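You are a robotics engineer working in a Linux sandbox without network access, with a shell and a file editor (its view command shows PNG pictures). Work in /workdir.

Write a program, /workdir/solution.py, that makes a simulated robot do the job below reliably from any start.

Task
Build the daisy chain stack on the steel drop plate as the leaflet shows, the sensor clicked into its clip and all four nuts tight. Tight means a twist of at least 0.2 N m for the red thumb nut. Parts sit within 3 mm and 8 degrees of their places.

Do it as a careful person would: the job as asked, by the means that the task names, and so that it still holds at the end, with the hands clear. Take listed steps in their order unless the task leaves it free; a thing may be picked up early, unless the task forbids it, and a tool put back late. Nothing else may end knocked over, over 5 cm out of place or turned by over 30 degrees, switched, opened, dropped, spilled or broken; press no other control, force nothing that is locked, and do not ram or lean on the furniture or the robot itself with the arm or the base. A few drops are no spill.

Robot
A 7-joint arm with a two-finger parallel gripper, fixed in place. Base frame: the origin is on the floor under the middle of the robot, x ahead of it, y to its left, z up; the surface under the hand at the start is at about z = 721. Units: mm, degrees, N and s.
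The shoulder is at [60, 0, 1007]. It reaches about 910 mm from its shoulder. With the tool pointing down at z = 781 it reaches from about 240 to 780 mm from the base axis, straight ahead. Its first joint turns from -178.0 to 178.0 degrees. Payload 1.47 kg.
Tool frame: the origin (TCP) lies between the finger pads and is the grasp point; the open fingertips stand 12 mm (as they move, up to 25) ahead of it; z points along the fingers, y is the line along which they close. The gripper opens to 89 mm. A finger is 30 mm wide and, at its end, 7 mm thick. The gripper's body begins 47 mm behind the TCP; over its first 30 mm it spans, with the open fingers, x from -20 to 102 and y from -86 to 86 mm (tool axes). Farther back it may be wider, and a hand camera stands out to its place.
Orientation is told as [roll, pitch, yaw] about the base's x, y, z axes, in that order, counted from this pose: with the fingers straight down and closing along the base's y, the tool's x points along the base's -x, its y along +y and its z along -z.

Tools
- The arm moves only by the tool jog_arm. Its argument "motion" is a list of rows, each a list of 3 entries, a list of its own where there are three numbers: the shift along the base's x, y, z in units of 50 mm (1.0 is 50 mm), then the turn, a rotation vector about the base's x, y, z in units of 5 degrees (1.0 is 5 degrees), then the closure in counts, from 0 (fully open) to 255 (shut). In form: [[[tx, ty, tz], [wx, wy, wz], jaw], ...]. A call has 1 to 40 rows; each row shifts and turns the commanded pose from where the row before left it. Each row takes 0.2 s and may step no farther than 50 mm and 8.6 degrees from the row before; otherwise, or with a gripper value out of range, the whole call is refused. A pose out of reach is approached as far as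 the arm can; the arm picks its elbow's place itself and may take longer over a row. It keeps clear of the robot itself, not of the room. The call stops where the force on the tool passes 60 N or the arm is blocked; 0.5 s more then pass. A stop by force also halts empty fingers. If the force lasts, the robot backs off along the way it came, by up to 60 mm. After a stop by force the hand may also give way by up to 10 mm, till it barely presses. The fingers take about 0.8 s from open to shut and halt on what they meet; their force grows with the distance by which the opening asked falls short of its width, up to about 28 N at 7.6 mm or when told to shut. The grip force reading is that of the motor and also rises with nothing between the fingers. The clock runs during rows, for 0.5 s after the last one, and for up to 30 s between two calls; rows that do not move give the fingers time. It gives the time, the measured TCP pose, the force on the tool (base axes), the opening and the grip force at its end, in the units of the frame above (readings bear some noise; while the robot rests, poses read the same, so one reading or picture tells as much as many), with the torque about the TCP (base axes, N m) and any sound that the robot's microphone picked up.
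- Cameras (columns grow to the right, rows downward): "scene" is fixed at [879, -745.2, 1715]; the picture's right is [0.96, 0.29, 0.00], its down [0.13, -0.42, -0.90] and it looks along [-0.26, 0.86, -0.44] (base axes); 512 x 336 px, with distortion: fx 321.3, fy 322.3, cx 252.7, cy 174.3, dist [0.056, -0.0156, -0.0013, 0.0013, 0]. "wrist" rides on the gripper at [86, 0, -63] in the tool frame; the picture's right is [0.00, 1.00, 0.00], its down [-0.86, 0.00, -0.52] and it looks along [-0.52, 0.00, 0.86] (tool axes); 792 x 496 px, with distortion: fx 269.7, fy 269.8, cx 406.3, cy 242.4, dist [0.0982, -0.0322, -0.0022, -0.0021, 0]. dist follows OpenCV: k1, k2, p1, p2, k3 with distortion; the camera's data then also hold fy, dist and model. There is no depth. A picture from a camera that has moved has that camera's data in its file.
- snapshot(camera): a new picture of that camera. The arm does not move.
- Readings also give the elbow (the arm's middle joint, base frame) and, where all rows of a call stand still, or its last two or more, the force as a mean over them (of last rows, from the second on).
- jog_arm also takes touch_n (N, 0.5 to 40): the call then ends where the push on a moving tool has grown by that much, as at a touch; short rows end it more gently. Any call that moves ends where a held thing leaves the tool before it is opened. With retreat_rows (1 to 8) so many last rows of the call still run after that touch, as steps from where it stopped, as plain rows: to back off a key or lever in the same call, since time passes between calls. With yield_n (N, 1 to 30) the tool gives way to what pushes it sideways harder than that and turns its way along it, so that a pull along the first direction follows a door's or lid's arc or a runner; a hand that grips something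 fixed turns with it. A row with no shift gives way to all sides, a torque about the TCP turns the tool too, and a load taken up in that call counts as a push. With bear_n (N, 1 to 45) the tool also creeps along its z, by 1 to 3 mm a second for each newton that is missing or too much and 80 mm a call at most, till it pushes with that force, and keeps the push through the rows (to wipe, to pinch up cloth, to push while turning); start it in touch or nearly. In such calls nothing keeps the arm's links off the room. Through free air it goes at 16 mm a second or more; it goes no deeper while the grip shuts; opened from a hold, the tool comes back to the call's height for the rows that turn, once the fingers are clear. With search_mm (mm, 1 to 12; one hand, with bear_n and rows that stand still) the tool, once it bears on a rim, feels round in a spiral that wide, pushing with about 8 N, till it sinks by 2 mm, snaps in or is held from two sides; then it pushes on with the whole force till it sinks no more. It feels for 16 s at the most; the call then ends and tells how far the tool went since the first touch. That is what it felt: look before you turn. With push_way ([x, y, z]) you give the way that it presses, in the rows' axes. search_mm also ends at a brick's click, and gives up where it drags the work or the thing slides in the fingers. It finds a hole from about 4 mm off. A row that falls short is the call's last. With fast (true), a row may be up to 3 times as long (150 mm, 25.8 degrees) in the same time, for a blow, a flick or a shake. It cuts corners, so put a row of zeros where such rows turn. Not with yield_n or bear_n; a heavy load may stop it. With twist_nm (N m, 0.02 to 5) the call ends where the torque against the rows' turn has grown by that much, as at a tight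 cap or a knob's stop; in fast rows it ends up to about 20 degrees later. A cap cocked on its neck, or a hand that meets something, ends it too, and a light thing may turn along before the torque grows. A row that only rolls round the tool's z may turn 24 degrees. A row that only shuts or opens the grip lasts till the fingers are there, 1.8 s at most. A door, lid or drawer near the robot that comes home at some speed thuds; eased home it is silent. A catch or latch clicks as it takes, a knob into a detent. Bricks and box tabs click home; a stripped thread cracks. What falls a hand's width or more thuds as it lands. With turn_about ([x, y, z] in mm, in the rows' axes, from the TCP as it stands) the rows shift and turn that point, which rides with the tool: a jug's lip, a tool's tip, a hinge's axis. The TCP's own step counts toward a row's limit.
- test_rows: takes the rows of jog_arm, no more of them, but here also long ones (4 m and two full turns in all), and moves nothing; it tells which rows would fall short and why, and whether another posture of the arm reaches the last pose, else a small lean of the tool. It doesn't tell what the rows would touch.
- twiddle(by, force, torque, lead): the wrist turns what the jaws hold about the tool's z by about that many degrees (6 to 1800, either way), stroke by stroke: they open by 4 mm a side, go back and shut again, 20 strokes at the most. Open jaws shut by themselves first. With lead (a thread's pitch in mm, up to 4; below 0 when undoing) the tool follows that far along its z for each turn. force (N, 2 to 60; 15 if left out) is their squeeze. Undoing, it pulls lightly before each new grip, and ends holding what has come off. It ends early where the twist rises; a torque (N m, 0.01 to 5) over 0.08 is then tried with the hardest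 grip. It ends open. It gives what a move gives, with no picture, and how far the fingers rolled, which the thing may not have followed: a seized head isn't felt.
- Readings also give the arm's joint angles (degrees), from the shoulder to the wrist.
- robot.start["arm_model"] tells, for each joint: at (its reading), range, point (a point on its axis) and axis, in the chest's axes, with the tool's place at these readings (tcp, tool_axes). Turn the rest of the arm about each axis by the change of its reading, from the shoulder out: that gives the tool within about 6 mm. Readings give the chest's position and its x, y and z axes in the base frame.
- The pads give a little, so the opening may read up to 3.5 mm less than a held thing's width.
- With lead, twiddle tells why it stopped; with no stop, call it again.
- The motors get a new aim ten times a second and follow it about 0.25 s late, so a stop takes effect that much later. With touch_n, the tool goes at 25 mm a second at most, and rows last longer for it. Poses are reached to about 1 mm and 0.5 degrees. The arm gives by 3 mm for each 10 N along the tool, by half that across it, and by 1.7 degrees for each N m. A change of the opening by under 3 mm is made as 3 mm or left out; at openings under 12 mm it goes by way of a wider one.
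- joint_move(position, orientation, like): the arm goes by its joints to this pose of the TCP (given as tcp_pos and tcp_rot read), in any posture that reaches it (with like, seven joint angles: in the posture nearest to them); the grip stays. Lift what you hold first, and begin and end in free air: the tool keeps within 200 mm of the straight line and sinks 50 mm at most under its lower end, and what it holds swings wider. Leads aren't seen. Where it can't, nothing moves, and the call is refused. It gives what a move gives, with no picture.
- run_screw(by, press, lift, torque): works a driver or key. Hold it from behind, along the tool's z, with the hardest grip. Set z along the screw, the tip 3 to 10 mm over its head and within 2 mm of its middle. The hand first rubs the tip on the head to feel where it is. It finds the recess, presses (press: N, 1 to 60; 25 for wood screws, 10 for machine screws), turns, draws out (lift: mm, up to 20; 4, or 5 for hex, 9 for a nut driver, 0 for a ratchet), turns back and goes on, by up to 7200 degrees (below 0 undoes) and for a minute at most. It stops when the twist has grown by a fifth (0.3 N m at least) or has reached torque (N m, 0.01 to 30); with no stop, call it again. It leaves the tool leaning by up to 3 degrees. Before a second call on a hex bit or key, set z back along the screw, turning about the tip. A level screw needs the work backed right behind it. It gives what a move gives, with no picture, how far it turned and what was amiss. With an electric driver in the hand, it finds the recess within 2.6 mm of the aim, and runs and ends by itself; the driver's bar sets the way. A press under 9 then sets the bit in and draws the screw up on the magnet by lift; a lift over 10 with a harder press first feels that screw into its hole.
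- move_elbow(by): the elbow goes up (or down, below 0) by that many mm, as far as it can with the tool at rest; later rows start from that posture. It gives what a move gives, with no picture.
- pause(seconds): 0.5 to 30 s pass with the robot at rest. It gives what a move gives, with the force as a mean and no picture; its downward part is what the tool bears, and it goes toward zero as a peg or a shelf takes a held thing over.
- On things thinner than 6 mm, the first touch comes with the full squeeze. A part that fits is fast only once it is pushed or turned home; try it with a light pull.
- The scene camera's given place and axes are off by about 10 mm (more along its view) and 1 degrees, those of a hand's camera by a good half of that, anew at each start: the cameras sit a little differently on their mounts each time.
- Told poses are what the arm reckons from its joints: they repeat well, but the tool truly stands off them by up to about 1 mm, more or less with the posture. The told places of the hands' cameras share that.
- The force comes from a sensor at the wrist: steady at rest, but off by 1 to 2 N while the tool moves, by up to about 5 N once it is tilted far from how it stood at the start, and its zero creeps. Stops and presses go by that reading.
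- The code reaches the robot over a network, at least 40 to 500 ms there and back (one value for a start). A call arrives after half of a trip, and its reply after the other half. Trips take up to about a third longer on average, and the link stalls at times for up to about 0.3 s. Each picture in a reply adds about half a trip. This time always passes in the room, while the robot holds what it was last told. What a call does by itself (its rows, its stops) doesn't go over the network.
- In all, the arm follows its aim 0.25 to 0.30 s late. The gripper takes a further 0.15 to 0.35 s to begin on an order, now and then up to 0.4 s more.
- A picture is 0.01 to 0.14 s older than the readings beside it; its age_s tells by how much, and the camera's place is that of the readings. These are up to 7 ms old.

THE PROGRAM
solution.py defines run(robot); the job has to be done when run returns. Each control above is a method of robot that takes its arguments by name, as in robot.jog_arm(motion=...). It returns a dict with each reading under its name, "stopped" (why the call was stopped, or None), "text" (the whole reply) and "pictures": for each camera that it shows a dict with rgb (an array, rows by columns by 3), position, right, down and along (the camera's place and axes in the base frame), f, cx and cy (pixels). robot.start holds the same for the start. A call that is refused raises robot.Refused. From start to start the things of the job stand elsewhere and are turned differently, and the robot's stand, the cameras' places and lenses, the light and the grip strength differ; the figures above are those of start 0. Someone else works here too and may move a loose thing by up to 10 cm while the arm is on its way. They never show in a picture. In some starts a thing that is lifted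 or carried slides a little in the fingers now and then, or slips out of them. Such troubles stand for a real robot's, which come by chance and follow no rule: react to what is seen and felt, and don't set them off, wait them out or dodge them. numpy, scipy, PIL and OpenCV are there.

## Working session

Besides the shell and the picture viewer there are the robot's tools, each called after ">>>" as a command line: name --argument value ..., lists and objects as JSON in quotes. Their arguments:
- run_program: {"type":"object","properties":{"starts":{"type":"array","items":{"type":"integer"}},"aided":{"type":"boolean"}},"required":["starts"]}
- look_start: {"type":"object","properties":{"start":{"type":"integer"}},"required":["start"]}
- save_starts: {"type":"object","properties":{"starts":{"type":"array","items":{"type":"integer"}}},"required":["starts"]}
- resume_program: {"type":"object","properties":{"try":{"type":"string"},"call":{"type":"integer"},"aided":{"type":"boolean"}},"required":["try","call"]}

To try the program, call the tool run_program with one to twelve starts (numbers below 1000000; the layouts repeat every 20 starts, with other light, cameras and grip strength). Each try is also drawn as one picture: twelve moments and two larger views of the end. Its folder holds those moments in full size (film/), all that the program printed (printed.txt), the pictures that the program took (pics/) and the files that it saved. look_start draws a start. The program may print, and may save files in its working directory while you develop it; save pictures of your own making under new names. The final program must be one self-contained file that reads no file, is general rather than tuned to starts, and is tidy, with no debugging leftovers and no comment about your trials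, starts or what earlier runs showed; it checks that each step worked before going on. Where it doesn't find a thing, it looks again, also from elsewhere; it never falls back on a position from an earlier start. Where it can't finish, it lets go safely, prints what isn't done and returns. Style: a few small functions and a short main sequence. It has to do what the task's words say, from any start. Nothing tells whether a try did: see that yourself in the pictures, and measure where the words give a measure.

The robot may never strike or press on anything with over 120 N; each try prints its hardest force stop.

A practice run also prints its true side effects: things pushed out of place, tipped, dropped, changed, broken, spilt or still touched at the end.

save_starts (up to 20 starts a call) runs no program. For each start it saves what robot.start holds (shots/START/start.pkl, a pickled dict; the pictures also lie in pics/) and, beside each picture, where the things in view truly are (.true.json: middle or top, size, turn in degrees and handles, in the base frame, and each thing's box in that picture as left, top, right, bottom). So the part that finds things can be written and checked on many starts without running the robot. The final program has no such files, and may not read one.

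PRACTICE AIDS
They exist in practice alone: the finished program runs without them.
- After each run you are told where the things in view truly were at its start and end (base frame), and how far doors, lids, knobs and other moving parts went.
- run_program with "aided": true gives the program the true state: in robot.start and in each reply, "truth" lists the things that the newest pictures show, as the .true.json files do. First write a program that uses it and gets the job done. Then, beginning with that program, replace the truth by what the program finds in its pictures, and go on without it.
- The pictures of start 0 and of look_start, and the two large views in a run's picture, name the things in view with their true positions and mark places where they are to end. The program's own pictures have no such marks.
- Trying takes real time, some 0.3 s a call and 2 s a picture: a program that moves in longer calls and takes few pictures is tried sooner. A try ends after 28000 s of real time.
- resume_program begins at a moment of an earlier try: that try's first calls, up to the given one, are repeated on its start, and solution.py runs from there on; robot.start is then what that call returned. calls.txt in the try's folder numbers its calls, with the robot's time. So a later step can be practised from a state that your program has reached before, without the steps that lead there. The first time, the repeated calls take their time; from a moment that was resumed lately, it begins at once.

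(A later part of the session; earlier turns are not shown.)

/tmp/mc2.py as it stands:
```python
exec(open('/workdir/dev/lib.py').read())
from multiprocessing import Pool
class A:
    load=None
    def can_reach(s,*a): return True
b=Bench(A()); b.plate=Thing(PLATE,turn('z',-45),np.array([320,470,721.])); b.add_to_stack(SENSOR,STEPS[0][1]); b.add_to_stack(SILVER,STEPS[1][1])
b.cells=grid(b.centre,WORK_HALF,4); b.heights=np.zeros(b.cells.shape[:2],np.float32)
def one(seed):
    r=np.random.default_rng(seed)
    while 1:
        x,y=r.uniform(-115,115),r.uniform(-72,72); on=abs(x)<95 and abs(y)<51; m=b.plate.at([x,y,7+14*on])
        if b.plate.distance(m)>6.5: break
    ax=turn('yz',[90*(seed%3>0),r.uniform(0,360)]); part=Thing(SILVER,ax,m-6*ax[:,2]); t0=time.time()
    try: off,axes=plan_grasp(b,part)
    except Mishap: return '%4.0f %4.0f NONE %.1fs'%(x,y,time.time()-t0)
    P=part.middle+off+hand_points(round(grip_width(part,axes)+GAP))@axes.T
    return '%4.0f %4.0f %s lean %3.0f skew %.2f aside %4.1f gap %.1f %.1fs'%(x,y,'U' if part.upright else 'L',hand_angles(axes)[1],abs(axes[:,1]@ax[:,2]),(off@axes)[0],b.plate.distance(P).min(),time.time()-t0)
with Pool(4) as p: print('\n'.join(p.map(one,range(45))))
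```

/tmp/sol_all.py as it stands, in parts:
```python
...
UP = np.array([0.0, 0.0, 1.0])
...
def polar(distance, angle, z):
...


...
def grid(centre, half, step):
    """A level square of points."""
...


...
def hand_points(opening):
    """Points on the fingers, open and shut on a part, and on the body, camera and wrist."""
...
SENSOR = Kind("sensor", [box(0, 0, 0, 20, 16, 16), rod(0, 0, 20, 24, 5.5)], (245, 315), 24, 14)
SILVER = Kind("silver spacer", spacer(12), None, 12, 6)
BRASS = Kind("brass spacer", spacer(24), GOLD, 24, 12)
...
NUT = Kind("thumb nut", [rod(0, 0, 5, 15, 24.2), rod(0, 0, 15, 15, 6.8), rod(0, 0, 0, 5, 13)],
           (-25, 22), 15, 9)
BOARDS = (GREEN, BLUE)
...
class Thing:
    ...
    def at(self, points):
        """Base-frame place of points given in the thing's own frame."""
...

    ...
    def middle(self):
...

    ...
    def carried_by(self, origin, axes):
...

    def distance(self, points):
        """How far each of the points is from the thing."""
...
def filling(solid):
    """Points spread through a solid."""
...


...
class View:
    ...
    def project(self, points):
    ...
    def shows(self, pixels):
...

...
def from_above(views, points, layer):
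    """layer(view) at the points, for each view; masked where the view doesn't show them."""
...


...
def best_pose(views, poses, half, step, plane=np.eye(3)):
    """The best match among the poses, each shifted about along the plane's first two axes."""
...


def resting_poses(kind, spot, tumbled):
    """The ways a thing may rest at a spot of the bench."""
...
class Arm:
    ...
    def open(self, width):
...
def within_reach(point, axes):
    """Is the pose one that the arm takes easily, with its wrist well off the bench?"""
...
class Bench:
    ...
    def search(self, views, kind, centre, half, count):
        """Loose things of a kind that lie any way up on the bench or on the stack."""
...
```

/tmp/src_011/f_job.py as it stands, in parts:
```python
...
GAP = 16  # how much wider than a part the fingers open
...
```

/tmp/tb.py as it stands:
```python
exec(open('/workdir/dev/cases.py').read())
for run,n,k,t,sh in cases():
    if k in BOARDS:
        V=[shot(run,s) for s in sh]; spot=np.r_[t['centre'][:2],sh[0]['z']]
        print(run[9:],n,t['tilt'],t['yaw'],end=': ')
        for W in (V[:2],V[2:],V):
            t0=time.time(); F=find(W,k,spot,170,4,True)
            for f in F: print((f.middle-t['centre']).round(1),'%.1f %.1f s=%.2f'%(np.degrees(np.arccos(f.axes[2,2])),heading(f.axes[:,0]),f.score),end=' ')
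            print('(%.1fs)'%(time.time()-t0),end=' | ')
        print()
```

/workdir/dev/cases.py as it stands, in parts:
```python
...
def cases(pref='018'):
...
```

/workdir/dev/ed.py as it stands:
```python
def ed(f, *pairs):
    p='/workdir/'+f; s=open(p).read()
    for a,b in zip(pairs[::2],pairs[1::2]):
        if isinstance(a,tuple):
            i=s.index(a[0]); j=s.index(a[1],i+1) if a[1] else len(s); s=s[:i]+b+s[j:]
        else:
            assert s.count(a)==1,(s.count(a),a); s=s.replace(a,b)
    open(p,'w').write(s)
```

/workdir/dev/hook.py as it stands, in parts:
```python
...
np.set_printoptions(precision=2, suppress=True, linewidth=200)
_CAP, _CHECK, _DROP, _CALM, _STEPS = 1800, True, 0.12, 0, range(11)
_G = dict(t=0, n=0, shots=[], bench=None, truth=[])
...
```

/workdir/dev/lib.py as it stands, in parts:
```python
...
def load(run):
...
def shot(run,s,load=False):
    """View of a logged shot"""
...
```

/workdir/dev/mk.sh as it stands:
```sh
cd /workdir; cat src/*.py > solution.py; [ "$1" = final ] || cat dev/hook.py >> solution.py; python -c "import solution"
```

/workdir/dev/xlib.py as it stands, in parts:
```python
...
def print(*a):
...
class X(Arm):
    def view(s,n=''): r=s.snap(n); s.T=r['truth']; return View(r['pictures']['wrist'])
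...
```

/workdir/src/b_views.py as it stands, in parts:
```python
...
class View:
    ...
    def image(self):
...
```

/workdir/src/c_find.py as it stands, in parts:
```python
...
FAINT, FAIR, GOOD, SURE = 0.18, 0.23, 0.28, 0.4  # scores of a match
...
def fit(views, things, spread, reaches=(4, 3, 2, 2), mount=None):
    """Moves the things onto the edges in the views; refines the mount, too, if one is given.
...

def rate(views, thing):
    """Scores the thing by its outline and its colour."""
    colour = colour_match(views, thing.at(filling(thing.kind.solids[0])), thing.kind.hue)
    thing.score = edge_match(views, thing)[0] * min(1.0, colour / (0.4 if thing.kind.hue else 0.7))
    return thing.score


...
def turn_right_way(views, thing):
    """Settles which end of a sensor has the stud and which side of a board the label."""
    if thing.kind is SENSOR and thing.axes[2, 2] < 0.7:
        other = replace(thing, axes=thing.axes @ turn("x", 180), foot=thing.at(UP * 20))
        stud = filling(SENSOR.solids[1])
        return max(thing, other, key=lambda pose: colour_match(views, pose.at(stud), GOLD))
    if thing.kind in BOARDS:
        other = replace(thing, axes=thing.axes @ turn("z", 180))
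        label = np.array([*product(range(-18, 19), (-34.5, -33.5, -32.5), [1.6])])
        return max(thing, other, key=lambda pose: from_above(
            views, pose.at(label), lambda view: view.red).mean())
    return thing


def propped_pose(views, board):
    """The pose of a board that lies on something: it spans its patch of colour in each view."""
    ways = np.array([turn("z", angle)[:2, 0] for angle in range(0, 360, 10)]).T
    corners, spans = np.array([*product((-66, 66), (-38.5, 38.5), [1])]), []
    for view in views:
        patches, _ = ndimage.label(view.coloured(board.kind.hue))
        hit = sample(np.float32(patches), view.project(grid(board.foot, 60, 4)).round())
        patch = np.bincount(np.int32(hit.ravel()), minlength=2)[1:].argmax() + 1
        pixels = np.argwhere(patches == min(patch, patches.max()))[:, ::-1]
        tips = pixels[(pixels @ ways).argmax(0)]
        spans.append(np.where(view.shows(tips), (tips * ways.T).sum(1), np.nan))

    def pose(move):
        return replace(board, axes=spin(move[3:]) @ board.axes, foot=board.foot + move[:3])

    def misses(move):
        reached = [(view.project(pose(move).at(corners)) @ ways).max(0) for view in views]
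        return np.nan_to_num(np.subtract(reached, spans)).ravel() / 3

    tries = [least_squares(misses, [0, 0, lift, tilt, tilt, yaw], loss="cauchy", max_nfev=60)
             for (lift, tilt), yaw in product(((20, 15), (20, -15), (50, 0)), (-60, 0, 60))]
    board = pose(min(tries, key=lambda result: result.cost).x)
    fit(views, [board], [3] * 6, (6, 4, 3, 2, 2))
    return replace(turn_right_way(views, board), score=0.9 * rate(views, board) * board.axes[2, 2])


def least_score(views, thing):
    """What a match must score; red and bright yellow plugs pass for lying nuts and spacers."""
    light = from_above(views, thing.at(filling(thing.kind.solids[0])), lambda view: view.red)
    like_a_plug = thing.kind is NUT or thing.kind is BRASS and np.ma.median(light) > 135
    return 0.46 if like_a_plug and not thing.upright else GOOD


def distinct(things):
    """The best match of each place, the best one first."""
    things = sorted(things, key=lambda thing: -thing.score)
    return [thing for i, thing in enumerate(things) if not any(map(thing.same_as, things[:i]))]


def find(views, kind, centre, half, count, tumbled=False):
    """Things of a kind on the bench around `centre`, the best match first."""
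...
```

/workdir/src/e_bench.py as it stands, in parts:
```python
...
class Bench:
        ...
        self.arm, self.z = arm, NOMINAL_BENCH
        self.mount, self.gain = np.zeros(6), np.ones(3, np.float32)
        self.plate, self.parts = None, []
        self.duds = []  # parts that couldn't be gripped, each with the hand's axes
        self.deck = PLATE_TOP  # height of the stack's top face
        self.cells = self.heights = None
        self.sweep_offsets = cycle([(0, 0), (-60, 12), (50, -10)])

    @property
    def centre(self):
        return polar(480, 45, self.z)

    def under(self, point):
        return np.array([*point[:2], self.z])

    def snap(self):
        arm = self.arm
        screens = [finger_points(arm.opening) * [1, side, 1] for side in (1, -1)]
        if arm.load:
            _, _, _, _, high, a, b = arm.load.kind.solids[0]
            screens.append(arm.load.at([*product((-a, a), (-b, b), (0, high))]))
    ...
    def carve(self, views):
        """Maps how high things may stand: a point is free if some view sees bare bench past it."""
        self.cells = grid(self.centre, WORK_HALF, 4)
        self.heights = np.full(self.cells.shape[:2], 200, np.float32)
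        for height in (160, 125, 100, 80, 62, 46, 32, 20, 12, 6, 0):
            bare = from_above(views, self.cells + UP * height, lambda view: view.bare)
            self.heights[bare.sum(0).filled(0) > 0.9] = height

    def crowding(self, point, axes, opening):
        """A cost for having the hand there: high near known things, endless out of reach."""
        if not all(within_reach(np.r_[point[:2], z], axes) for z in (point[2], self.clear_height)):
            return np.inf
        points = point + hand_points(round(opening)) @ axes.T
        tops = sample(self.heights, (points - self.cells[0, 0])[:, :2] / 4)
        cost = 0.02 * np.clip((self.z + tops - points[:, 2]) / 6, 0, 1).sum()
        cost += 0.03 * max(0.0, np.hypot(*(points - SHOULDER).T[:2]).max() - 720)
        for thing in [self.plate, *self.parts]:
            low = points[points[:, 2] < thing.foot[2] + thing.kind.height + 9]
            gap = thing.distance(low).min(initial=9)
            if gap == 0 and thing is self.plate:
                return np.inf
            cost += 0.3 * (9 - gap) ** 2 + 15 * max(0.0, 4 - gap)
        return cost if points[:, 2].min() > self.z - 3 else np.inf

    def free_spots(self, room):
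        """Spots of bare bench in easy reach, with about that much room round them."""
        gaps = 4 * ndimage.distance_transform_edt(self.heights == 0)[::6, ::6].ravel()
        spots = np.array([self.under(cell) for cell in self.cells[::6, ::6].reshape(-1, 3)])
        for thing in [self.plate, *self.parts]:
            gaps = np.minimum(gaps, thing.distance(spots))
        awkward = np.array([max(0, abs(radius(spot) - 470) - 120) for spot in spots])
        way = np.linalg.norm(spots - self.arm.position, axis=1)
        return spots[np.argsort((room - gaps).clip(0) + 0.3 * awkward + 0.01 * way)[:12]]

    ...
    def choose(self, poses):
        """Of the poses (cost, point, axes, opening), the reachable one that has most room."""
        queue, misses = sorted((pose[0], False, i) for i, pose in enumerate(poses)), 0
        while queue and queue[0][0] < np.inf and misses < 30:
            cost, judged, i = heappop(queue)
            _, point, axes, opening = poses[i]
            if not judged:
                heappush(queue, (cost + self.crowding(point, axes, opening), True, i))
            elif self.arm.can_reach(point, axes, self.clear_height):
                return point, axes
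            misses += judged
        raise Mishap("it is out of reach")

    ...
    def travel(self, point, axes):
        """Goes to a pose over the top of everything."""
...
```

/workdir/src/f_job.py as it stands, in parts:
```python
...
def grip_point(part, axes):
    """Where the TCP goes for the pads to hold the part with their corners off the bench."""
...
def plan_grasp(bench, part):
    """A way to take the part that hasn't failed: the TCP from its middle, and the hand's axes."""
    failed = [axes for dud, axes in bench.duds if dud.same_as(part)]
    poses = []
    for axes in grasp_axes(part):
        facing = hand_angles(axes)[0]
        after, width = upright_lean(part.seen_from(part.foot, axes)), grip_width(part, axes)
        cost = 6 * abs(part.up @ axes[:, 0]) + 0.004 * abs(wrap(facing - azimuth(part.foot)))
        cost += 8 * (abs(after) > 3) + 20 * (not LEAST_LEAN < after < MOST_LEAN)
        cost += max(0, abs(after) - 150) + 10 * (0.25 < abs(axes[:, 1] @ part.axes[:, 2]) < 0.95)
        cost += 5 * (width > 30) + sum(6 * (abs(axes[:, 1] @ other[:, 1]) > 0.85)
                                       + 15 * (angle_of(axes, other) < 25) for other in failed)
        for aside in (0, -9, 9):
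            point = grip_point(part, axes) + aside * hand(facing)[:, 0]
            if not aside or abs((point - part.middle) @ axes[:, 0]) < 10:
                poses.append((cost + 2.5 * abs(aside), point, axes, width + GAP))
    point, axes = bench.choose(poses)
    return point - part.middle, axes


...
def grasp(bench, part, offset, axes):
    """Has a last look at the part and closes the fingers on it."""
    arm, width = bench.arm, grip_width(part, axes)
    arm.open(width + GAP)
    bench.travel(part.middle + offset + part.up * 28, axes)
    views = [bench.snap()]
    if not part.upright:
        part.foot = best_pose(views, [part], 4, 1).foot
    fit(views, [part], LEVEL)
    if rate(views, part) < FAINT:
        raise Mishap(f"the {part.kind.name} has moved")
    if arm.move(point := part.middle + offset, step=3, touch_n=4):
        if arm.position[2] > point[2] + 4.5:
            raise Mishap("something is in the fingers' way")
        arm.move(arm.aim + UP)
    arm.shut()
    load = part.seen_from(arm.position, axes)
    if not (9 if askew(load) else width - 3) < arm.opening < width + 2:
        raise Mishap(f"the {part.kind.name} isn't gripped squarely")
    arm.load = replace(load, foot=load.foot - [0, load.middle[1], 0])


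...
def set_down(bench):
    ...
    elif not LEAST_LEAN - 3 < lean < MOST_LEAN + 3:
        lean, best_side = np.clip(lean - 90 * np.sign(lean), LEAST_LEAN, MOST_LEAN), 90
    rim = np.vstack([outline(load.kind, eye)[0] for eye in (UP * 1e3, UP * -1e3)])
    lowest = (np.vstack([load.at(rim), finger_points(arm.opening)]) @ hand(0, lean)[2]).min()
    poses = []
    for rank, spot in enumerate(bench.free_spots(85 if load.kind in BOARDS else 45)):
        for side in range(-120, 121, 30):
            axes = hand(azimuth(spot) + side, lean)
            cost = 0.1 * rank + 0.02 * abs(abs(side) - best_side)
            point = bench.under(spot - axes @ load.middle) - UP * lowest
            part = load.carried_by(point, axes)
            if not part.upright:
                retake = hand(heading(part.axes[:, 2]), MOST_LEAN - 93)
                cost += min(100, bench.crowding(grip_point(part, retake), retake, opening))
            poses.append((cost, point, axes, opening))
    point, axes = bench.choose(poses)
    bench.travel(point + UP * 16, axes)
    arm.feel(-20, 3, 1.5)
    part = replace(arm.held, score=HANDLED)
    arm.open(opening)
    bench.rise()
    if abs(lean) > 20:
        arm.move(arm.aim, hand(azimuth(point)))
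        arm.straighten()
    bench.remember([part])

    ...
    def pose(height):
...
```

View /tmp/a.png

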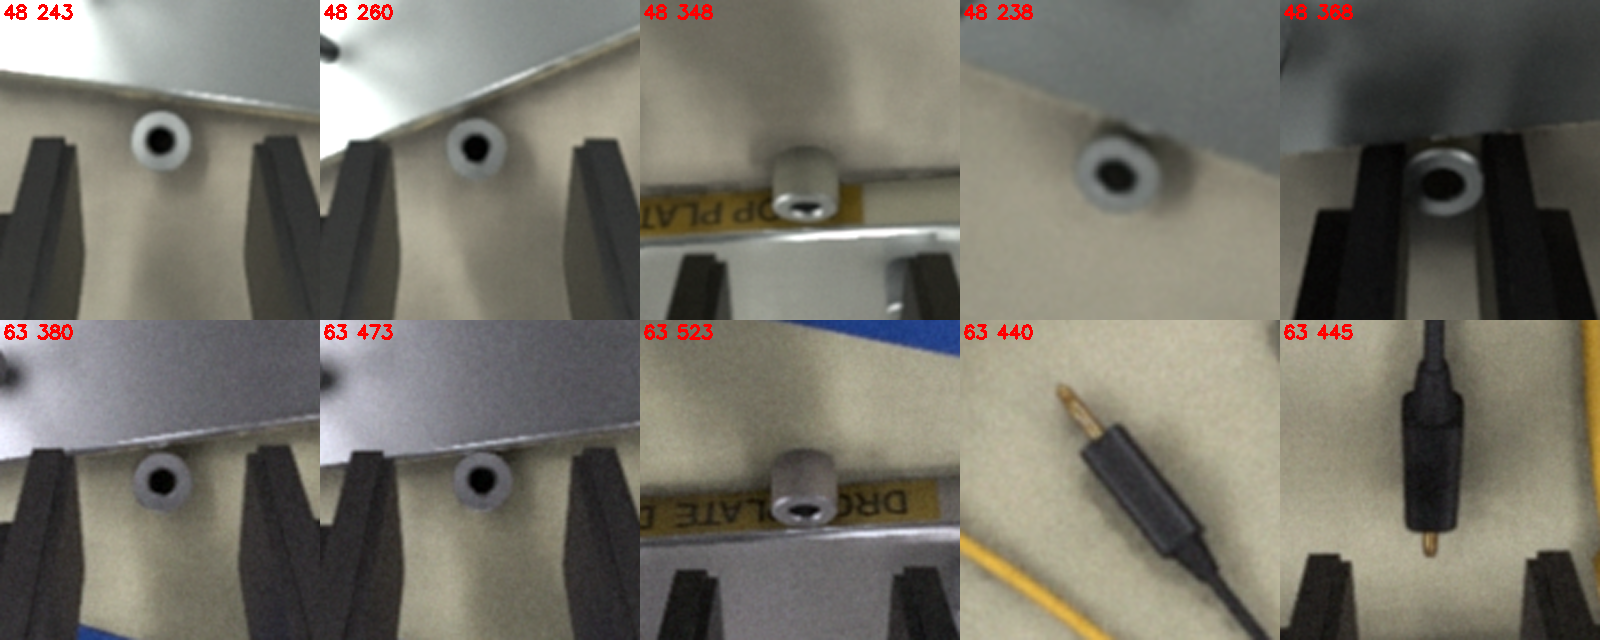

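```bash
cd /workdir && cat > /tmp/tr.py <<'EOF'
exec(open('/workdir/dev/cases.py').read())
import re
from collections import defaultdict
W=defaultdict(list)
for f in glob.glob('/workdir/runs/0[12]*/log.txt'):
    k=None
    for l in open(f):
        if m:=re.search(r'grasp.rate (\w+)',l): k=m[1]
        if 'grasp.shut' in l and k: W[k].append(float(re.search(r' w (\S+)',l)[1]))
for k,v in W.items(): v=np.sort(v); v=v[v>3]; print(k,len(v),v[:12],v[-6:])
seen=set(); R=[]
for run,n,k,t,sh in cases():
    if k is SILVER and t['tilt']==90 and (run,tuple(t['centre'])) not in seen:
        seen.add((run,tuple(t['centre']))); V=[shot(run,s) for s in sh]
        for U in (V[:2],V[2:]):
            th=best_pose(U,resting_poses(SILVER,np.r_[t['centre'][:2],sh[0]['z']],True),3,1)
            L=from_above(U,th.at(filling(SILVER.solids[0])),lambda v:v.red); R.append((np.ma.median(L),L.mean()))
print(np.sort(np.array(R),0).T.round())
R=[]
for d in sorted(glob.glob('/workdir/runs/0[12][5690]*')):
    run=os.path.basename(d)
    try: S=load(run)
    except Exception: continue
    last=S[-1]; P={tuple(t['centre']):t for s in S[:15] for t in s['truth'] or [] if 'black banana' in t['name']}
    if not P: continue
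    for s in S[:10]: s['mount']=last['mount']; s['gain']=last['gain']
    V=[shot(run,s) for s in S[:10]]
    for c in P:
        spot=np.r_[c[:2],last['z']]; U=sorted([v for v in V if v.shows(v.project(grid(spot,12,6))).mean()>.5],key=lambda v:np.linalg.norm(v.eye-spot))[:4]
        if len(U)<2: continue
        th=best_pose(U,resting_poses(SILVER,spot,True),5,1)
        L=from_above(U,th.at(filling(SILVER.solids[0])),lambda v:v.red); R.append((np.ma.median(L),L.mean(),100*th.score))
print(np.sort(np.array(R),0).T.round())
EOF
python /tmp/tr.py
```

```text
sensor 146 [15.8 15.8 15.8 15.8 15.8 15.8 15.8 15.8 15.8 15.8 15.8 15.8] [24.  24.  24.1 24.1 24.1 24.1]
silver 238 [12.  12.  12.  12.7 12.7 12.7 12.7 12.7 12.7 12.7 12.7 12.7] [14.1 14.1 14.1 14.1 14.1 14.1]
brass 151 [12.7 12.8 12.8 12.8 12.8 12.8 12.8 12.8 12.8 12.8 12.8 12.8] [14.1 14.1 14.1 14.1 14.1 14.1]
blue 56 [12.8 12.8 12.8 12.8 12.8 12.8 12.8 12.8 12.8 12.8 12.8 12.8] [13.3 13.3 13.3 13.3 32.  32. ]
green 62 [12.7 12.7 12.7 12.7 12.7 12.8 12.8 12.8 12.8 12.8 12.8 12.8] [13.3 13.3 13.3 13.3 13.3 31.9]
thumb 103 [23.4 23.6 23.6 23.6 23.6 23.6 23.6 23.7 23.8 23.9 23.9 23.9] [24.6 24.6 24.6 24.6 24.9 25.2]
[[ 88.  89.  94.  97. 100. 105. 114. 114. 114. 115. 116. 120. 122. 123. 125. 125. 128. 130. 131. 132. 134. 166.]
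 [ 93.  95.  97.  97.  98. 112. 113. 117. 119. 119. 120. 121. 126. 129. 130. 136. 137. 138. 142. 146. 146. 164.]]
[[61. 62. 62. 63. 64. 64. 64. 66. 66. 67. 68. 72. 72. 75. 76. 78.]
 [60. 64. 65. 65. 65. 66. 66. 66. 68. 69. 69. 70. 71. 73. 74. 76.]
 [24. 24. 26. 26. 28. 28. 28. 28. 28. 29. 29. 29. 31. 32. 32. 32.]]
```

```bash
cd /workdir && cat > /tmp/e12.py <<'EOF'
exec(open('/workdir/dev/ed.py').read())
ed('src/c_find.py',
('def least_score','def distinct'),'''def least_score(views, thing):
    """What a match must score; red, yellow and black plugs look like lying nuts and spacers."""
    light = brightness(views, thing.at(filling(thing.kind.solids[0])))
    like_a_plug = {NUT: True, BRASS: light > 135, SILVER: light < 83}.get(thing.kind)
    return 0.46 if like_a_plug and not thing.upright else GOOD


''',
'def rate(views','''def brightness(views, points):
    """How much red light the points show."""
    return from_above(views, points, lambda view: view.image[..., 0]).mean()


def rate(views''',
'''key=lambda pose: from_above(
            views, pose.at(label), lambda view: view.red).mean())''','key=lambda pose: brightness(views, pose.at(label)))',
('    board = pose(min(tries','def least_score'),'''    board = pose(min(tries, key=lambda result: result.cost).x)
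    board = best_pose(views, [replace(board, foot=board.at(UP * z)) for z in range(-6, 7, 2)],
                      6, 1, board.axes)
    fit(views, [board], [3] * 6, (6, 4, 4, 3, 3, 2, 2))
    trust = min(0.9, 2.5 * board.axes[2, 2])
    return replace(turn_right_way(views, board), score=trust * rate(views, board))


''')
ed('src/b_views.py','''    @property
    def red(self):
        return self.image[..., 0]

''','')
ed('src/e_bench.py',
('    def crowding','        tops ='),'''    def crowding(self, points):
        """A cost for having the hand or its load at these points: high near known things."""
''',
'''    def free_spots(''','''    def hand_cost(self, point, axes, opening):
        if all(within_reach(np.r_[point[:2], z], axes) for z in (point[2], self.clear_height)):
            return self.crowding(point + hand_points(round(opening)) @ axes.T)
        return np.inf

    def mark(self, thing, margin, height):
        """Sets the map's height under a thing."""
        self.heights.flat[thing.distance(self.cells.reshape(-1, 3)) < margin] = height

    def free_spots(''',
'cost + self.crowding(point, axes, opening)','cost + self.hand_cost(point, axes, opening)',
'0.01 * way)[:12]]','0.01 * way)[:24]]',
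'''filled(0) > 0.9] = height
''','''filled(0) > 0.9] = height
        for part in self.parts:
            if part.kind in BOARDS and part.score > SURE:
                self.mark(part, 15, 0)
''')
ed('src/f_job.py',
('        for aside in (0, -9, 9):','    point, axes = bench.choose'),'''        for aside in (0, -9, 9) if part.up @ axes[:, 2] < -0.999 else (0,):
            point = grip_point(part, axes) + aside * axes[:, 0]
            poses.append((cost + 1.5 * abs(aside), point, axes, width + GAP))
''',
'''    if not part.upright:
        part.foot = best_pose''','    part.foot = best_pose',
'''            cost = 0.1 * rank + 0.02 * abs(abs(side) - best_side)
''','',
'''            if not part.upright:
                retake''','''            cost = 0.1 * rank + 0.02 * abs(abs(side) - best_side) + 5 * bench.crowding(part.at(rim))
            if not part.upright:
                retake''',
'min(100, bench.crowding(','min(100, bench.hand_cost(',
'''    bench.travel(point + UP * 16, axes)
''','''    bench.mark(load.carried_by(point, axes), 3, 2)  # another spot is to be tried next time
    bench.travel(point + UP * 16, axes)
''')
EOF
python /tmp/e12.py; sh dev/mk.sh; python /tmp/tb.py; python /tmp/mc2.py | awk '/NONE/ || $5!=0'; cat > /tmp/tw2.py <<'EOF'
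exec(open('/workdir/dev/lib.py').read())
from multiprocessing import Pool
def one(a):
    run,n=a
    S=[s for s in load(run) if s['n']<=n and 'sweep' in s['name']][-10:]
    V=[shot(run,s) for s in S]
    return '%s %d '%a+' | '.join('%s %.0f %.2f'%(f.middle.round(),np.degrees(np.arccos(f.axes[2,2])),f.score) for k in BOARDS for f in find(V,k,polar(480,45,S[0]['z']),560,4,True))
with Pool(3) as p: print('\n'.join(p.map(one,[('020_start69',290),('020_start69',320)]+[('020_start72',n) for n in (282,312,342)]+[('019_start46',317),('019_start46',345),('019_start65',434)])))
EOF
python /tmp/tw2.py
```

```text
52 268 33 -49.0: [-0.7 -0.3  0.6] 33.4 -48.8 s=0.65 (1.9s) | (1.7s) | [-0.6 -0.3  0.6] 33.5 -48.8 s=0.68 (2.5s) | 
52 299 1 -17.0: [-0.1 -0.1  0.6] 1.4 -17.2 s=0.62 (1.6s) | [-0.  -0.2  0.9] 0.9 -17.2 s=0.63 (1.6s) | [-0.  -0.1  0.9] 1.1 -17.2 s=0.62 (2.4s) | 
53 238 0 -110.0: [ 0.  -0.2 -0.7] 0.2 -109.8 s=0.64 (3.0s) | [ 0.2 -0.4 -0.9] 0.2 -109.8 s=0.61 (1.7s) | [ 0.1 -0.3 -0.7] 0.1 -109.8 s=0.63 (2.4s) | 
53 270 7 132.0: [-0.6 -0.4 -0.5] 6.8 132.0 s=0.62 (1.6s) | [-0.6 -0.3 -0.5] 7.0 131.9 s=0.62 (1.6s) | [-0.6 -0.3 -0.6] 6.9 132.0 s=0.63 (2.4s) | 
55 219 10 -54.0: [-0.8  0.1  0.2] 10.0 -54.4 s=0.70 (1.5s) | [-0.8 -0.   0.1] 10.1 -54.4 s=0.69 (1.4s) | [-0.8  0.   0.2] 10.0 -54.4 s=0.70 (2.4s) | 
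55 250 12 -71.0: [-0.7  0.3  0.2] 12.0 -71.3 s=0.64 (1.7s) | [-0.7  0.2 -0.2] 11.9 -71.4 s=0.63 (1.7s) | [-0.7  0.3  0.2] 12.0 -71.3 s=0.64 (2.4s) | 
61 237 8 64.0: [ 1.3 -1.1 -0.5] 8.1 -116.5 s=0.70 (1.4s) | [ 1.1 -1.  -0.8] 7.9 63.5 s=0.70 (1.7s) | [ 1.2 -1.  -0.7] 8.0 63.5 s=0.70 (2.3s) | 
61 268 15 3.0: [ 0.7 -0.9  0.3] 15.2 2.3 s=0.64 (1.6s) | [ 0.9 -0.9  0. ] 15.2 2.4 s=0.66 (1.6s) | [ 0.8 -0.9  0.3] 15.3 2.3 s=0.65 (2.5s) | 
62 263 8 -104.0: [-0.2 -0.1  0.6] 8.3 -103.5 s=0.71 (1.7s) | [-0.3 -0.1  0.5] 8.1 -103.5 s=0.71 (1.8s) | [-0.3 -0.1  0.5] 8.2 -103.6 s=0.71 (2.5s) | 
62 294 16 -177.0: [-0.9 -0.   0.5] 15.6 -177.2 s=0.64 (1.7s) | [-0.9 -0.1  0.4] 15.5 -177.3 s=0.63 (1.5s) | [-0.9 -0.1  0.5] 15.5 -177.2 s=0.64 (2.3s) | 
 102    2 L lean  60 skew 0.50 aside  7.0 gap 2.4 0.4s
 105  -42 L lean  60 skew 0.00 aside  7.0 gap 4.5 0.1s
  72  -34 L lean -25 skew 0.00 aside -3.3 gap 1.2 0.3s
-103    1 NONE 0.2s
 104   39 L lean  60 skew 1.00 aside  7.0 gap 6.1 0.1s
  82   28 U lean  10 skew 0.00 aside  7.0 gap 3.8 0.3s
020_start69 290 [179. 522. 759.] 28 0.65 | [193. 636. 729.] 0 0.75
020_start69 320 [179. 522. 759.] 28 0.58 | [193. 636. 730.] nan 0.75
020_start72 282 [132. 714. 736.] 0 0.74
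020_start72 312 [256. 486. 780.] 63 0.49 | [133. 713. 737.] 0 0.73
020_start72 342 [254. 487. 779.] 62 0.49 | [132. 714. 736.] 0 0.72
019_start46 317 [530. 122. 756.] 25 0.51 | [553. 468. 736.] 0 0.74
019_start46 345 [529. 122. 755.] 24 0.63 | [554. 468. 736.] 0 0.74
019_start65 434 [202. 662. 732.] 0 0.72/tmp/tw2.py:7: RuntimeWarning: invalid value encountered in arccos
  return '%s %d '%a+' | '.join('%s %.0f %.2f'%(f.middle.round(),np.degrees(np.arccos(f.axes[2,2])),f.score) for k in BOARDS for f in find(V,k,polar(480,45,S[0]['z']),560,4,True))
```

```bash
cd /workdir && cat > /tmp/e13.py <<'EOF'
exec(open('/workdir/dev/ed.py').read())
ed('src/c_find.py',
('    tries = [least','def least_score'),'''    def refined(move):
        rough = pose(move)
        poses = [replace(rough, foot=rough.at(UP * lift)) for lift in range(-6, 7, 2)]
        fit(views, [best := best_pose(views, poses, 6, 1, rough.axes)], [3] * 6, (6, 4, 4, 3, 2, 2))
        return replace(best, score=rate(views, best) * min(0.9, 2.5 * best.axes[2, 2]))

    tries = [least_squares(misses, [0, 0, 30, *turns], loss="cauchy", max_nfev=60)
             for turns in product((-15, 15), (-15, 15), (-60, 0, 60))]
    poses = [refined(result.x) for result in sorted(tries, key=lambda result: result.cost)[:6]]
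    return turn_right_way(views, max(poses, key=lambda thing: thing.score))


''')
EOF
python /tmp/e13.py; sh dev/mk.sh; python /tmp/tb.py | cut -c1-170; python /tmp/tw2.py 2>/dev/null
```

```text
52 268 33 -49.0: [-0.7 -0.3  0.6] 33.4 -48.8 s=0.65 (2.5s) | (2.1s) | [-0.6 -0.3  0.6] 33.5 -48.8 s=0.68 (3.6s) | 
52 299 1 -17.0: [-0.1 -0.1  0.6] 1.4 -17.2 s=0.62 (2.3s) | [-0.  -0.2  0.9] 1.0 -17.2 s=0.63 (2.3s) | [-0.  -0.1  0.9] 1.1 -17.2 s=0.62 (3.6s) | 
53 238 0 -110.0: [ 0.  -0.2 -0.7] 0.2 -109.8 s=0.64 (4.3s) | [ 0.2 -0.4 -0.9] 0.2 -109.8 s=0.61 (2.5s) | [ 0.1 -0.3 -0.7] 0.1 -109.8 s=0.63 (4.1s) | 
53 270 7 132.0: [-0.6 -0.4 -0.5] 6.7 132.0 s=0.62 (2.5s) | [-0.6 -0.3 -0.5] 7.0 131.9 s=0.62 (2.2s) | [-0.6 -0.3 -0.6] 6.9 132.0 s=0.63 (3.8s) | 
55 219 10 -54.0: [-0.8  0.1  0.2] 10.1 -54.4 s=0.70 (2.3s) | [-0.8 -0.   0.1] 10.1 -54.4 s=0.69 (2.1s) | [-0.8  0.   0.2] 10.0 -54.4 s=0.70 (3.7s) | 
55 250 12 -71.0: [-0.7  0.3  0.2] 12.0 -71.3 s=0.64 (2.3s) | [-0.7  0.2 -0.2] 11.9 -71.4 s=0.63 (2.2s) | [-0.7  0.3  0.2] 12.1 -71.4 s=0.64 (3.7s) | 
61 237 8 64.0: [ 1.4 -1.1 -0.5] 8.1 -116.5 s=0.70 (2.2s) | [ 1.1 -1.  -0.8] 7.9 63.5 s=0.70 (2.3s) | [ 1.2 -1.  -0.7] 8.0 63.5 s=0.70 (4.0s) | 
61 268 15 3.0: [ 0.7 -0.9  0.3] 15.2 2.3 s=0.64 (2.4s) | [ 0.9 -0.9  0. ] 15.2 2.4 s=0.66 (2.2s) | [ 0.8 -0.9  0.3] 15.3 2.3 s=0.65 (3.7s) | 
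62 263 8 -104.0: [-0.2 -0.1  0.6] 8.3 -103.5 s=0.71 (2.3s) | [-0.3 -0.1  0.5] 8.1 -103.5 s=0.71 (2.4s) | [-0.3 -0.1  0.5] 8.2 -103.6 s=0.71 (3.8s) | 
62 294 16 -177.0: [-0.9 -0.   0.5] 15.6 -177.2 s=0.64 (2.1s) | [-0.9 -0.1  0.4] 15.5 -177.3 s=0.63 (2.1s) | [-0.9 -0.1  0.5] 15.5 -177.2 s=0.64 (3.9s) | 
020_start69 290 [179. 522. 759.] 28 0.65 | [193. 636. 729.] 0 0.75
020_start69 320 [179. 522. 759.] 28 0.57 | [193. 636. 730.] nan 0.75
020_start72 282 [132. 714. 736.] 0 0.74
020_start72 312 [256. 486. 780.] 63 0.49 | [392. 818. 759.] 62 0.28 | [133. 713. 737.] 0 0.73
020_start72 342 [254. 487. 780.] 62 0.50 | [132. 714. 736.] 0 0.72
019_start46 317 [530. 122. 756.] 26 0.50 | [553. 468. 736.] 0 0.74
019_start46 345 [529. 122. 755.] 24 0.63 | [554. 468. 736.] 0 0.74
019_start65 434 [283. 493. 776.] 27 0.62 | [202. 662. 732.] 0 0.72
```

```bash
cd /workdir && cat > /tmp/e14.py <<'EOF'
exec(open('/workdir/dev/ed.py').read())
ed('src/c_find.py',
('def least_score','def distinct'),'''def least_score(views, thing):
    """What a match must score: plugs and the leaflet's pictures look much like fallen parts."""
    light = brightness(views, thing.at(filling(thing.kind.solids[0])))
    has_double = {SENSOR: False, BRASS: light > 135, SILVER: light < 83}.get(thing.kind, True)
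    return 0.46 if has_double and not thing.upright else GOOD


''')
ed('dev/hook.py','1800, True, 0.12, 0, range(11)','3000, False, 0.07, 0, None')
EOF
python /tmp/e14.py; sh dev/mk.sh
```

```text
(no output)
```

>>> run_program --starts '[73,74,75,76,77,78,79,80]' --aided true

```text
start 73: the program ran to its end; ended at 1756 s after 1084 calls; force stops 0; side effects: none; picture: runs/021_start73/film.png
truly, at the start (base frame, mm): short silver spacer middle [391.0, 358.0, 735.0], turned -43.0 degrees; long brass spacer middle [588.0, 265.0, 741.0], turned 42.0 degrees; short silver spacer middle [754.0, 351.0, 735.0], turned -85.0 degrees; long brass spacer middle [338.0, 348.0, 741.0], turned -26.0 degrees; short silver spacer middle [630.0, 168.0, 741.0], turned -77.0 degrees; long brass spacer middle [656.0, 100.0, 741.0], turned -142.0 degrees; short silver spacer middle [638.0, 342.0, 735.0], turned 14.0 degrees; long brass spacer middle [507.0, 55.0, 741.0], turned -22.0 degrees; green daisy chain board middle [434.0, 225.0, 737.0], turned 89.0 degrees; blue daisy chain board middle [276.0, 452.0, 737.0], turned 175.0 degrees; red thumb nut middle [526.0, 473.0, 736.0], turned -59.0 degrees; red thumb nut middle [707.0, 106.0, 736.0], turned -70.0 degrees; red thumb nut middle [582.0, 15.0, 736.0], turned -98.0 degrees; red thumb nut middle [620.0, 400.0, 736.0], turned -6.0 degrees; purple shock sensor middle [572.0, 439.0, 737.0], turned -141.0 degrees; steel drop plate middle [491.0, 373.0, 759.0], turned -52.0 degrees
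truly, at the end (base frame, mm): green daisy chain board middle [482.0, 385.0, 763.0], turned -52.0 degrees; blue daisy chain board middle [481.0, 385.0, 788.0], turned -51.0 degrees; red thumb nut middle [470.0, 447.0, 789.0], turned -127.0 degrees; red thumb nut middle [424.0, 411.0, 789.0], turned -56.0 degrees; red thumb nut middle [493.0, 323.0, 789.0], turned -140.0 degrees; red thumb nut middle [539.0, 359.0, 789.0], turned -47.0 degrees; purple shock sensor middle [540.0, 311.0, 755.0], turned 40.0 degrees; steel drop plate middle [491.0, 373.0, 759.0], turned -52.0 degrees; red banana plug middle [750.0, 69.0, 735.0], turned -22.0 degrees

start 74: the program ran to its end; ended at 1924 s after 1233 calls; force stops 0; side effects: none; picture: runs/021_start74/film.png
truly, at the start (base frame, mm): short silver spacer middle [700.0, 416.0, 718.0], turned 89.0 degrees; long brass spacer middle [516.0, 56.0, 724.0], turned -147.0 degrees; short silver spacer middle [582.0, 387.0, 718.0], turned -78.0 degrees; long brass spacer middle [427.0, 278.0, 724.0], turned 72.0 degrees; short silver spacer middle [403.0, 201.0, 718.0], turned -127.0 degrees; long brass spacer middle [461.0, 244.0, 724.0], turned 65.0 degrees; short silver spacer middle [653.0, 136.0, 718.0], turned -5.0 degrees; long brass spacer middle [378.0, 538.0, 724.0], turned -25.0 degrees; green daisy chain board middle [252.0, 538.0, 721.0], turned 30.0 degrees; blue daisy chain board middle [545.0, 526.0, 721.0], turned -25.0 degrees; red thumb nut middle [820.0, 353.0, 720.0], turned 179.0 degrees; red thumb nut middle [596.0, 226.0, 726.0], turned 164.0 degrees; red thumb nut middle [688.0, 343.0, 722.0], turned -34.0 degrees; red thumb nut middle [443.0, 160.0, 720.0], turned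 137.0 degrees; purple shock sensor middle [413.0, 584.0, 720.0], turned -180.0 degrees; steel drop plate middle [448.0, 420.0, 743.0], turned -49.0 degrees
truly, at the end (base frame, mm): green daisy chain board middle [439.0, 435.0, 747.0], turned -50.0 degrees; blue daisy chain board middle [439.0, 436.0, 772.0], turned -50.0 degrees; red thumb nut middle [381.0, 459.0, 773.0], turned -91.0 degrees; red thumb nut middle [425.0, 496.0, 773.0], turned -47.0 degrees; red thumb nut middle [452.0, 373.0, 773.0], turned -95.0 degrees; red thumb nut middle [497.0, 410.0, 773.0], turned -116.0 degrees; purple shock sensor middle [500.0, 362.0, 738.0], turned -139.0 degrees; steel drop plate middle [449.0, 423.0, 743.0], turned -50.0 degrees; red test lead middle [672.0, 88.0, 715.0]

start 75: the program ran to its end; ended at 1523 s after 855 calls; force stops 0; side effects: none; picture: runs/021_start75/film.png
truly, at the start (base frame, mm): short silver spacer middle [497.0, 312.0, 741.0], turned -102.0 degrees; long brass spacer middle [464.0, 367.0, 747.0], turned -123.0 degrees; short silver spacer middle [608.0, 336.0, 735.0], turned -69.0 degrees; long brass spacer middle [454.0, 510.0, 741.0], turned -88.0 degrees; long brass spacer middle [436.0, 247.0, 747.0], turned -20.0 degrees; short silver spacer middle [304.0, 245.0, 735.0], turned -166.0 degrees; long brass spacer middle [276.0, 290.0, 741.0], turned 142.0 degrees; green daisy chain board middle [29.0, 580.0, 737.0], turned -133.0 degrees; blue daisy chain board middle [145.0, 666.0, 737.0], turned -32.0 degrees; red thumb nut middle [521.0, 192.0, 736.0], turned -152.0 degrees; red thumb nut middle [444.0, 192.0, 736.0], turned -168.0 degrees; red thumb nut middle [305.0, 362.0, 736.0],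 turned 35.0 degrees; red thumb nut middle [574.0, 297.0, 736.0], turned -148.0 degrees; purple shock sensor middle [316.0, 629.0, 737.0], turned -108.0 degrees; steel drop plate middle [286.0, 508.0, 759.0], turned -43.0 degrees; red banana plug middle [600.0, 285.0, 735.0], turned -29.0 degrees
truly, at the end (base frame, mm): green daisy chain board middle [274.0, 518.0, 763.0], turned -43.0 degrees; blue daisy chain board middle [274.0, 518.0, 789.0], turned -43.0 degrees; red thumb nut middle [296.0, 459.0, 789.0], turned 123.0 degrees; red thumb nut middle [335.0, 502.0, 789.0], turned 5.0 degrees; red thumb nut middle [253.0, 578.0, 789.0], turned -176.0 degrees; red thumb nut middle [213.0, 535.0, 789.0], turned 88.0 degrees; purple shock sensor middle [344.0, 454.0, 755.0], turned 138.0 degrees; steel drop plate middle [286.0, 508.0, 759.0], turned -43.0 degrees; daisy chain stack leaflet middle [496.0, 663.0, 861.0], turned -43.0 degrees; red banana plug middle [600.0, 285.0, 735.0], turned -29.0 degrees; red test lead middle [540.0, 156.0, 731.0]

start 76: the program ran to its end; ended at 1652 s after 952 calls; force stops 0; side effects: none; picture: runs/021_start76/film.png
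truly, at the start (base frame, mm): short silver spacer middle [373.0, 588.0, 729.0], turned 29.0 degrees; long brass spacer middle [389.0, 229.0, 741.0], turned 43.0 degrees; short silver spacer middle [142.0, 383.0, 729.0], turned 123.0 degrees; long brass spacer middle [466.0, 281.0, 741.0], turned 53.0 degrees; short silver spacer middle [193.0, 354.0, 729.0], turned 137.0 degrees; long brass spacer middle [492.0, 473.0, 735.0], turned 152.0 degrees; short silver spacer middle [584.0, 176.0, 729.0], turned 69.0 degrees; long brass spacer middle [452.0, 397.0, 735.0], turned 70.0 degrees; green daisy chain board middle [161.0, 564.0, 731.0], turned -38.0 degrees; blue daisy chain board middle [254.0, 700.0, 731.0], turned 58.0 degrees; red thumb nut middle [552.0, 382.0, 730.0], turned -12.0 degrees; red thumb nut middle [501.0, 150.0, 730.0], turned 100.0 degrees; red thumb nut middle [199.0, 425.0, 730.0], turned -33.0 degrees; red thumb nut middle [264.0, 354.0, 730.0], turned -135.0 degrees; steel drop plate middle [314.0, 435.0, 753.0], turned -48.0 degrees
truly, at the end (base frame, mm): green daisy chain board middle [304.0, 447.0, 757.0], turned -49.0 degrees; blue daisy chain board middle [303.0, 448.0, 783.0], turned -48.0 degrees; red thumb nut middle [245.0, 469.0, 783.0], turned 141.0 degrees; red thumb nut middle [319.0, 386.0, 783.0], turned -84.0 degrees; red thumb nut middle [362.0, 424.0, 783.0], turned 72.0 degrees; red thumb nut middle [288.0, 508.0, 783.0], turned 54.0 degrees; purple shock sensor middle [367.0, 376.0, 749.0], turned -47.0 degrees; steel drop plate middle [314.0, 435.0, 753.0], turned -48.0 degrees; daisy chain stack leaflet middle [627.0, 612.0, 855.0], turned -51.0 degrees

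start 77: the program ran to its end; ended at 1439 s after 944 calls; force stops 0; side effects: none; picture: runs/021_start77/film.png
truly, at the start (base frame, mm): short silver spacer middle [417.0, 593.0, 729.0], turned 138.0 degrees; long brass spacer middle [597.0, 275.0, 735.0], turned -43.0 degrees; short silver spacer middle [374.0, 116.0, 729.0], turned 73.0 degrees; long brass spacer middle [417.0, 271.0, 741.0], turned 175.0 degrees; short silver spacer middle [551.0, 474.0, 729.0], turned -24.0 degrees; long brass spacer middle [360.0, 543.0, 735.0], turned 14.0 degrees; short silver spacer middle [577.0, 209.0, 729.0], turned 81.0 degrees; long brass spacer middle [217.0, 434.0, 735.0], turned 105.0 degrees; green daisy chain board middle [63.0, 524.0, 731.0], turned -55.0 degrees; blue daisy chain board middle [183.0, 662.0, 731.0], turned -57.0 degrees; red thumb nut middle [271.0, 283.0, 730.0], turned -46.0 degrees; red thumb nut middle [537.0, 193.0, 730.0], turned -50.0 degrees; red thumb nut middle [427.0, 501.0, 730.0], turned 42.0 degrees; red thumb nut middle [519.0, 417.0, 730.0], turned 76.0 degrees; purple shock sensor middle [317.0, 665.0, 731.0], turned 134.0 degrees; red banana plug middle [575.0, 154.0, 729.0], turned -24.0 degrees
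truly, at the end (base frame, mm): green daisy chain board middle [293.0, 464.0, 757.0], turned -49.0 degrees; blue daisy chain board middle [294.0, 464.0, 783.0], turned -49.0 degrees; red thumb nut middle [352.0, 441.0, 783.0], turned 82.0 degrees; red thumb nut middle [308.0, 403.0, 783.0], turned 129.0 degrees; red thumb nut middle [279.0, 526.0, 783.0], turned 104.0 degrees; red thumb nut middle [235.0, 488.0, 783.0], turned -136.0 degrees; purple shock sensor middle [356.0, 393.0, 749.0], turned -50.0 degrees; steel drop plate middle [304.0, 453.0, 753.0], turned -49.0 degrees; red banana plug middle [575.0, 154.0, 729.0], turned -24.0 degrees; daisy chain stack leaflet middle [477.0, 737.0, 856.0], turned -46.0 degrees

start 78: the program ran to its end; ended at 1602 s after 931 calls; force stops 0; side effects: none; picture: runs/021_start78/film.png
truly, at the start (base frame, mm): short silver spacer middle [441.0, 455.0, 724.0], turned -147.0 degrees; short silver spacer middle [448.0, 363.0, 730.0], turned 76.0 degrees; long brass spacer middle [499.0, 502.0, 730.0], turned 72.0 degrees; long brass spacer middle [386.0, 585.0, 730.0], turned 74.0 degrees; short silver spacer middle [514.0, 541.0, 724.0], turned 40.0 degrees; long brass spacer middle [437.0, 303.0, 736.0], turned 88.0 degrees; green daisy chain board middle [105.0, 587.0, 726.0], turned -9.0 degrees; blue daisy chain board middle [265.0, 793.0, 726.0], turned 134.0 degrees; red thumb nut middle [655.0, 451.0, 725.0], turned -168.0 degrees; red thumb nut middle [332.0, 356.0, 725.0], turned -38.0 degrees; red thumb nut middle [553.0, 217.0, 725.0], turned 136.0 degrees; red thumb nut middle [599.0, 280.0, 725.0], turned 22.0 degrees; purple shock sensor middle [460.0, 581.0, 726.0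], turned 58.0 degrees; red test lead middle [566.0, 138.0, 720.0]; yellow test lead middle [590.0, 99.0, 723.0]; red banana plug middle [618.0, 164.0, 724.0], turned -80.0 degrees
truly, at the end (base frame, mm): green daisy chain board middle [299.0, 507.0, 752.0], turned -44.0 degrees; blue daisy chain board middle [299.0, 507.0, 778.0], turned -44.0 degrees; red thumb nut middle [361.0, 489.0, 779.0], turned 160.0 degrees; red thumb nut middle [280.0, 567.0, 779.0], turned 114.0 degrees; red thumb nut middle [320.0, 447.0, 779.0], turned -68.0 degrees; red thumb nut middle [240.0, 525.0, 779.0], turned 177.0 degrees; purple shock sensor middle [369.0, 441.0, 744.0], turned -43.0 degrees; steel drop plate middle [312.0, 496.0, 748.0], turned -44.0 degrees; red test lead middle [566.0, 138.0, 720.0]

start 79: the program ran to its end; ended at 1474 s after 963 calls; force stops 0; side effects: none; picture: runs/021_start79/film.png
truly, at the start (base frame, mm): long brass spacer middle [360.0, 544.0, 738.0], turned 122.0 degrees; short silver spacer middle [310.0, 660.0, 732.0], turned 125.0 degrees; long brass spacer middle [457.0, 222.0, 738.0], turned -4.0 degrees; short silver spacer middle [308.0, 237.0, 732.0], turned -120.0 degrees; long brass spacer middle [93.0, 422.0, 738.0], turned -84.0 degrees; short silver spacer middle [268.0, 686.0, 732.0], turned 42.0 degrees; long brass spacer middle [346.0, 624.0, 738.0], turned 105.0 degrees; green daisy chain board middle [17.0, 672.0, 734.0], turned 135.0 degrees; blue daisy chain board middle [135.0, 750.0, 734.0], turned 148.0 degrees; red thumb nut middle [241.0, 292.0, 733.0], turned -176.0 degrees; red thumb nut middle [496.0, 331.0, 733.0], turned -178.0 degrees; red thumb nut middle [516.0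, 538.0, 733.0], turned -82.0 degrees; red thumb nut middle [378.0, 374.0, 740.0], turned 97.0 degrees; red test lead middle [553.0, 167.0, 730.0]; yellow test lead middle [590.0, 139.0, 728.0]; red banana plug middle [553.0, 284.0, 732.0], turned -13.0 degrees
truly, at the end (base frame, mm): green daisy chain board middle [218.0, 544.0, 760.0], turned -41.0 degrees; blue daisy chain board middle [217.0, 544.0, 785.0], turned -40.0 degrees; red thumb nut middle [279.0, 530.0, 786.0], turned -31.0 degrees; red thumb nut middle [156.0, 557.0, 786.0], turned -4.0 degrees; red thumb nut middle [242.0, 486.0, 786.0], turned -96.0 degrees; red thumb nut middle [193.0, 602.0, 786.0], turned 74.0 degrees; purple shock sensor middle [291.0, 483.0, 752.0], turned 52.0 degrees; steel drop plate middle [230.0, 534.0, 756.0], turned -40.0 degrees; red banana plug middle [553.0, 284.0, 732.0], turned -13.0 degrees

start 80: the program ran to its end; ended at 3001 s after 2003 calls; force stops 0; side effects: none; picture: runs/021_start80/film.png
truly, at the start (base frame, mm): short silver spacer middle [575.0, 107.0, 727.0], turned 97.0 degrees; long brass spacer middle [501.0, 48.0, 733.0], turned -11.0 degrees; short silver spacer middle [384.0, 263.0, 727.0], turned -134.0 degrees; long brass spacer middle [672.0, 185.0, 733.0], turned 96.0 degrees; short silver spacer middle [521.0, 422.0, 727.0], turned 19.0 degrees; long brass spacer middle [669.0, 334.0, 733.0], turned 76.0 degrees; short silver spacer middle [505.0, 367.0, 727.0], turned 122.0 degrees; long brass spacer middle [390.0, 141.0, 733.0], turned -80.0 degrees; green daisy chain board middle [160.0, 468.0, 729.0], turned -82.0 degrees; blue daisy chain board middle [278.0, 623.0, 729.0], turned 11.0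 degrees; red thumb nut middle [523.0, 319.0, 735.0], turned 55.0 degrees; red thumb nut middle [264.0, 258.0, 729.0], turned -124.0 degrees; red thumb nut middle [336.0, 230.0, 729.0], turned 4.0 degrees; red thumb nut middle [568.0, 243.0, 735.0], turned -75.0 degrees; red test lead middle [621.0, 41.0, 723.0]; yellow test lead middle [652.0, 1.0, 724.0]
truly, at the end (base frame, mm): short silver spacer middle [289.0, 416.0, 741.0], turned 173.0 degrees; green daisy chain board middle [350.0, 398.0, 755.0], turned -43.0 degrees; blue daisy chain board middle [349.0, 397.0, 781.0], turned -43.0 degrees; red thumb nut middle [329.0, 457.0, 782.0], turned 129.0 degrees; red thumb nut middle [410.0, 380.0, 782.0], turned -20.0 degrees; red thumb nut middle [289.0, 415.0, 782.0], turned 74.0 degrees; red thumb nut middle [405.0, 312.0, 745.0], turned 18.0 degrees; purple shock sensor middle [418.0, 332.0, 747.0], turned 47.0 degrees; steel drop plate middle [361.0, 387.0, 751.0], turned -43.0 degrees; daisy chain stack leaflet middle [585.0, 604.0, 854.0], turned -45.0 degrees
```

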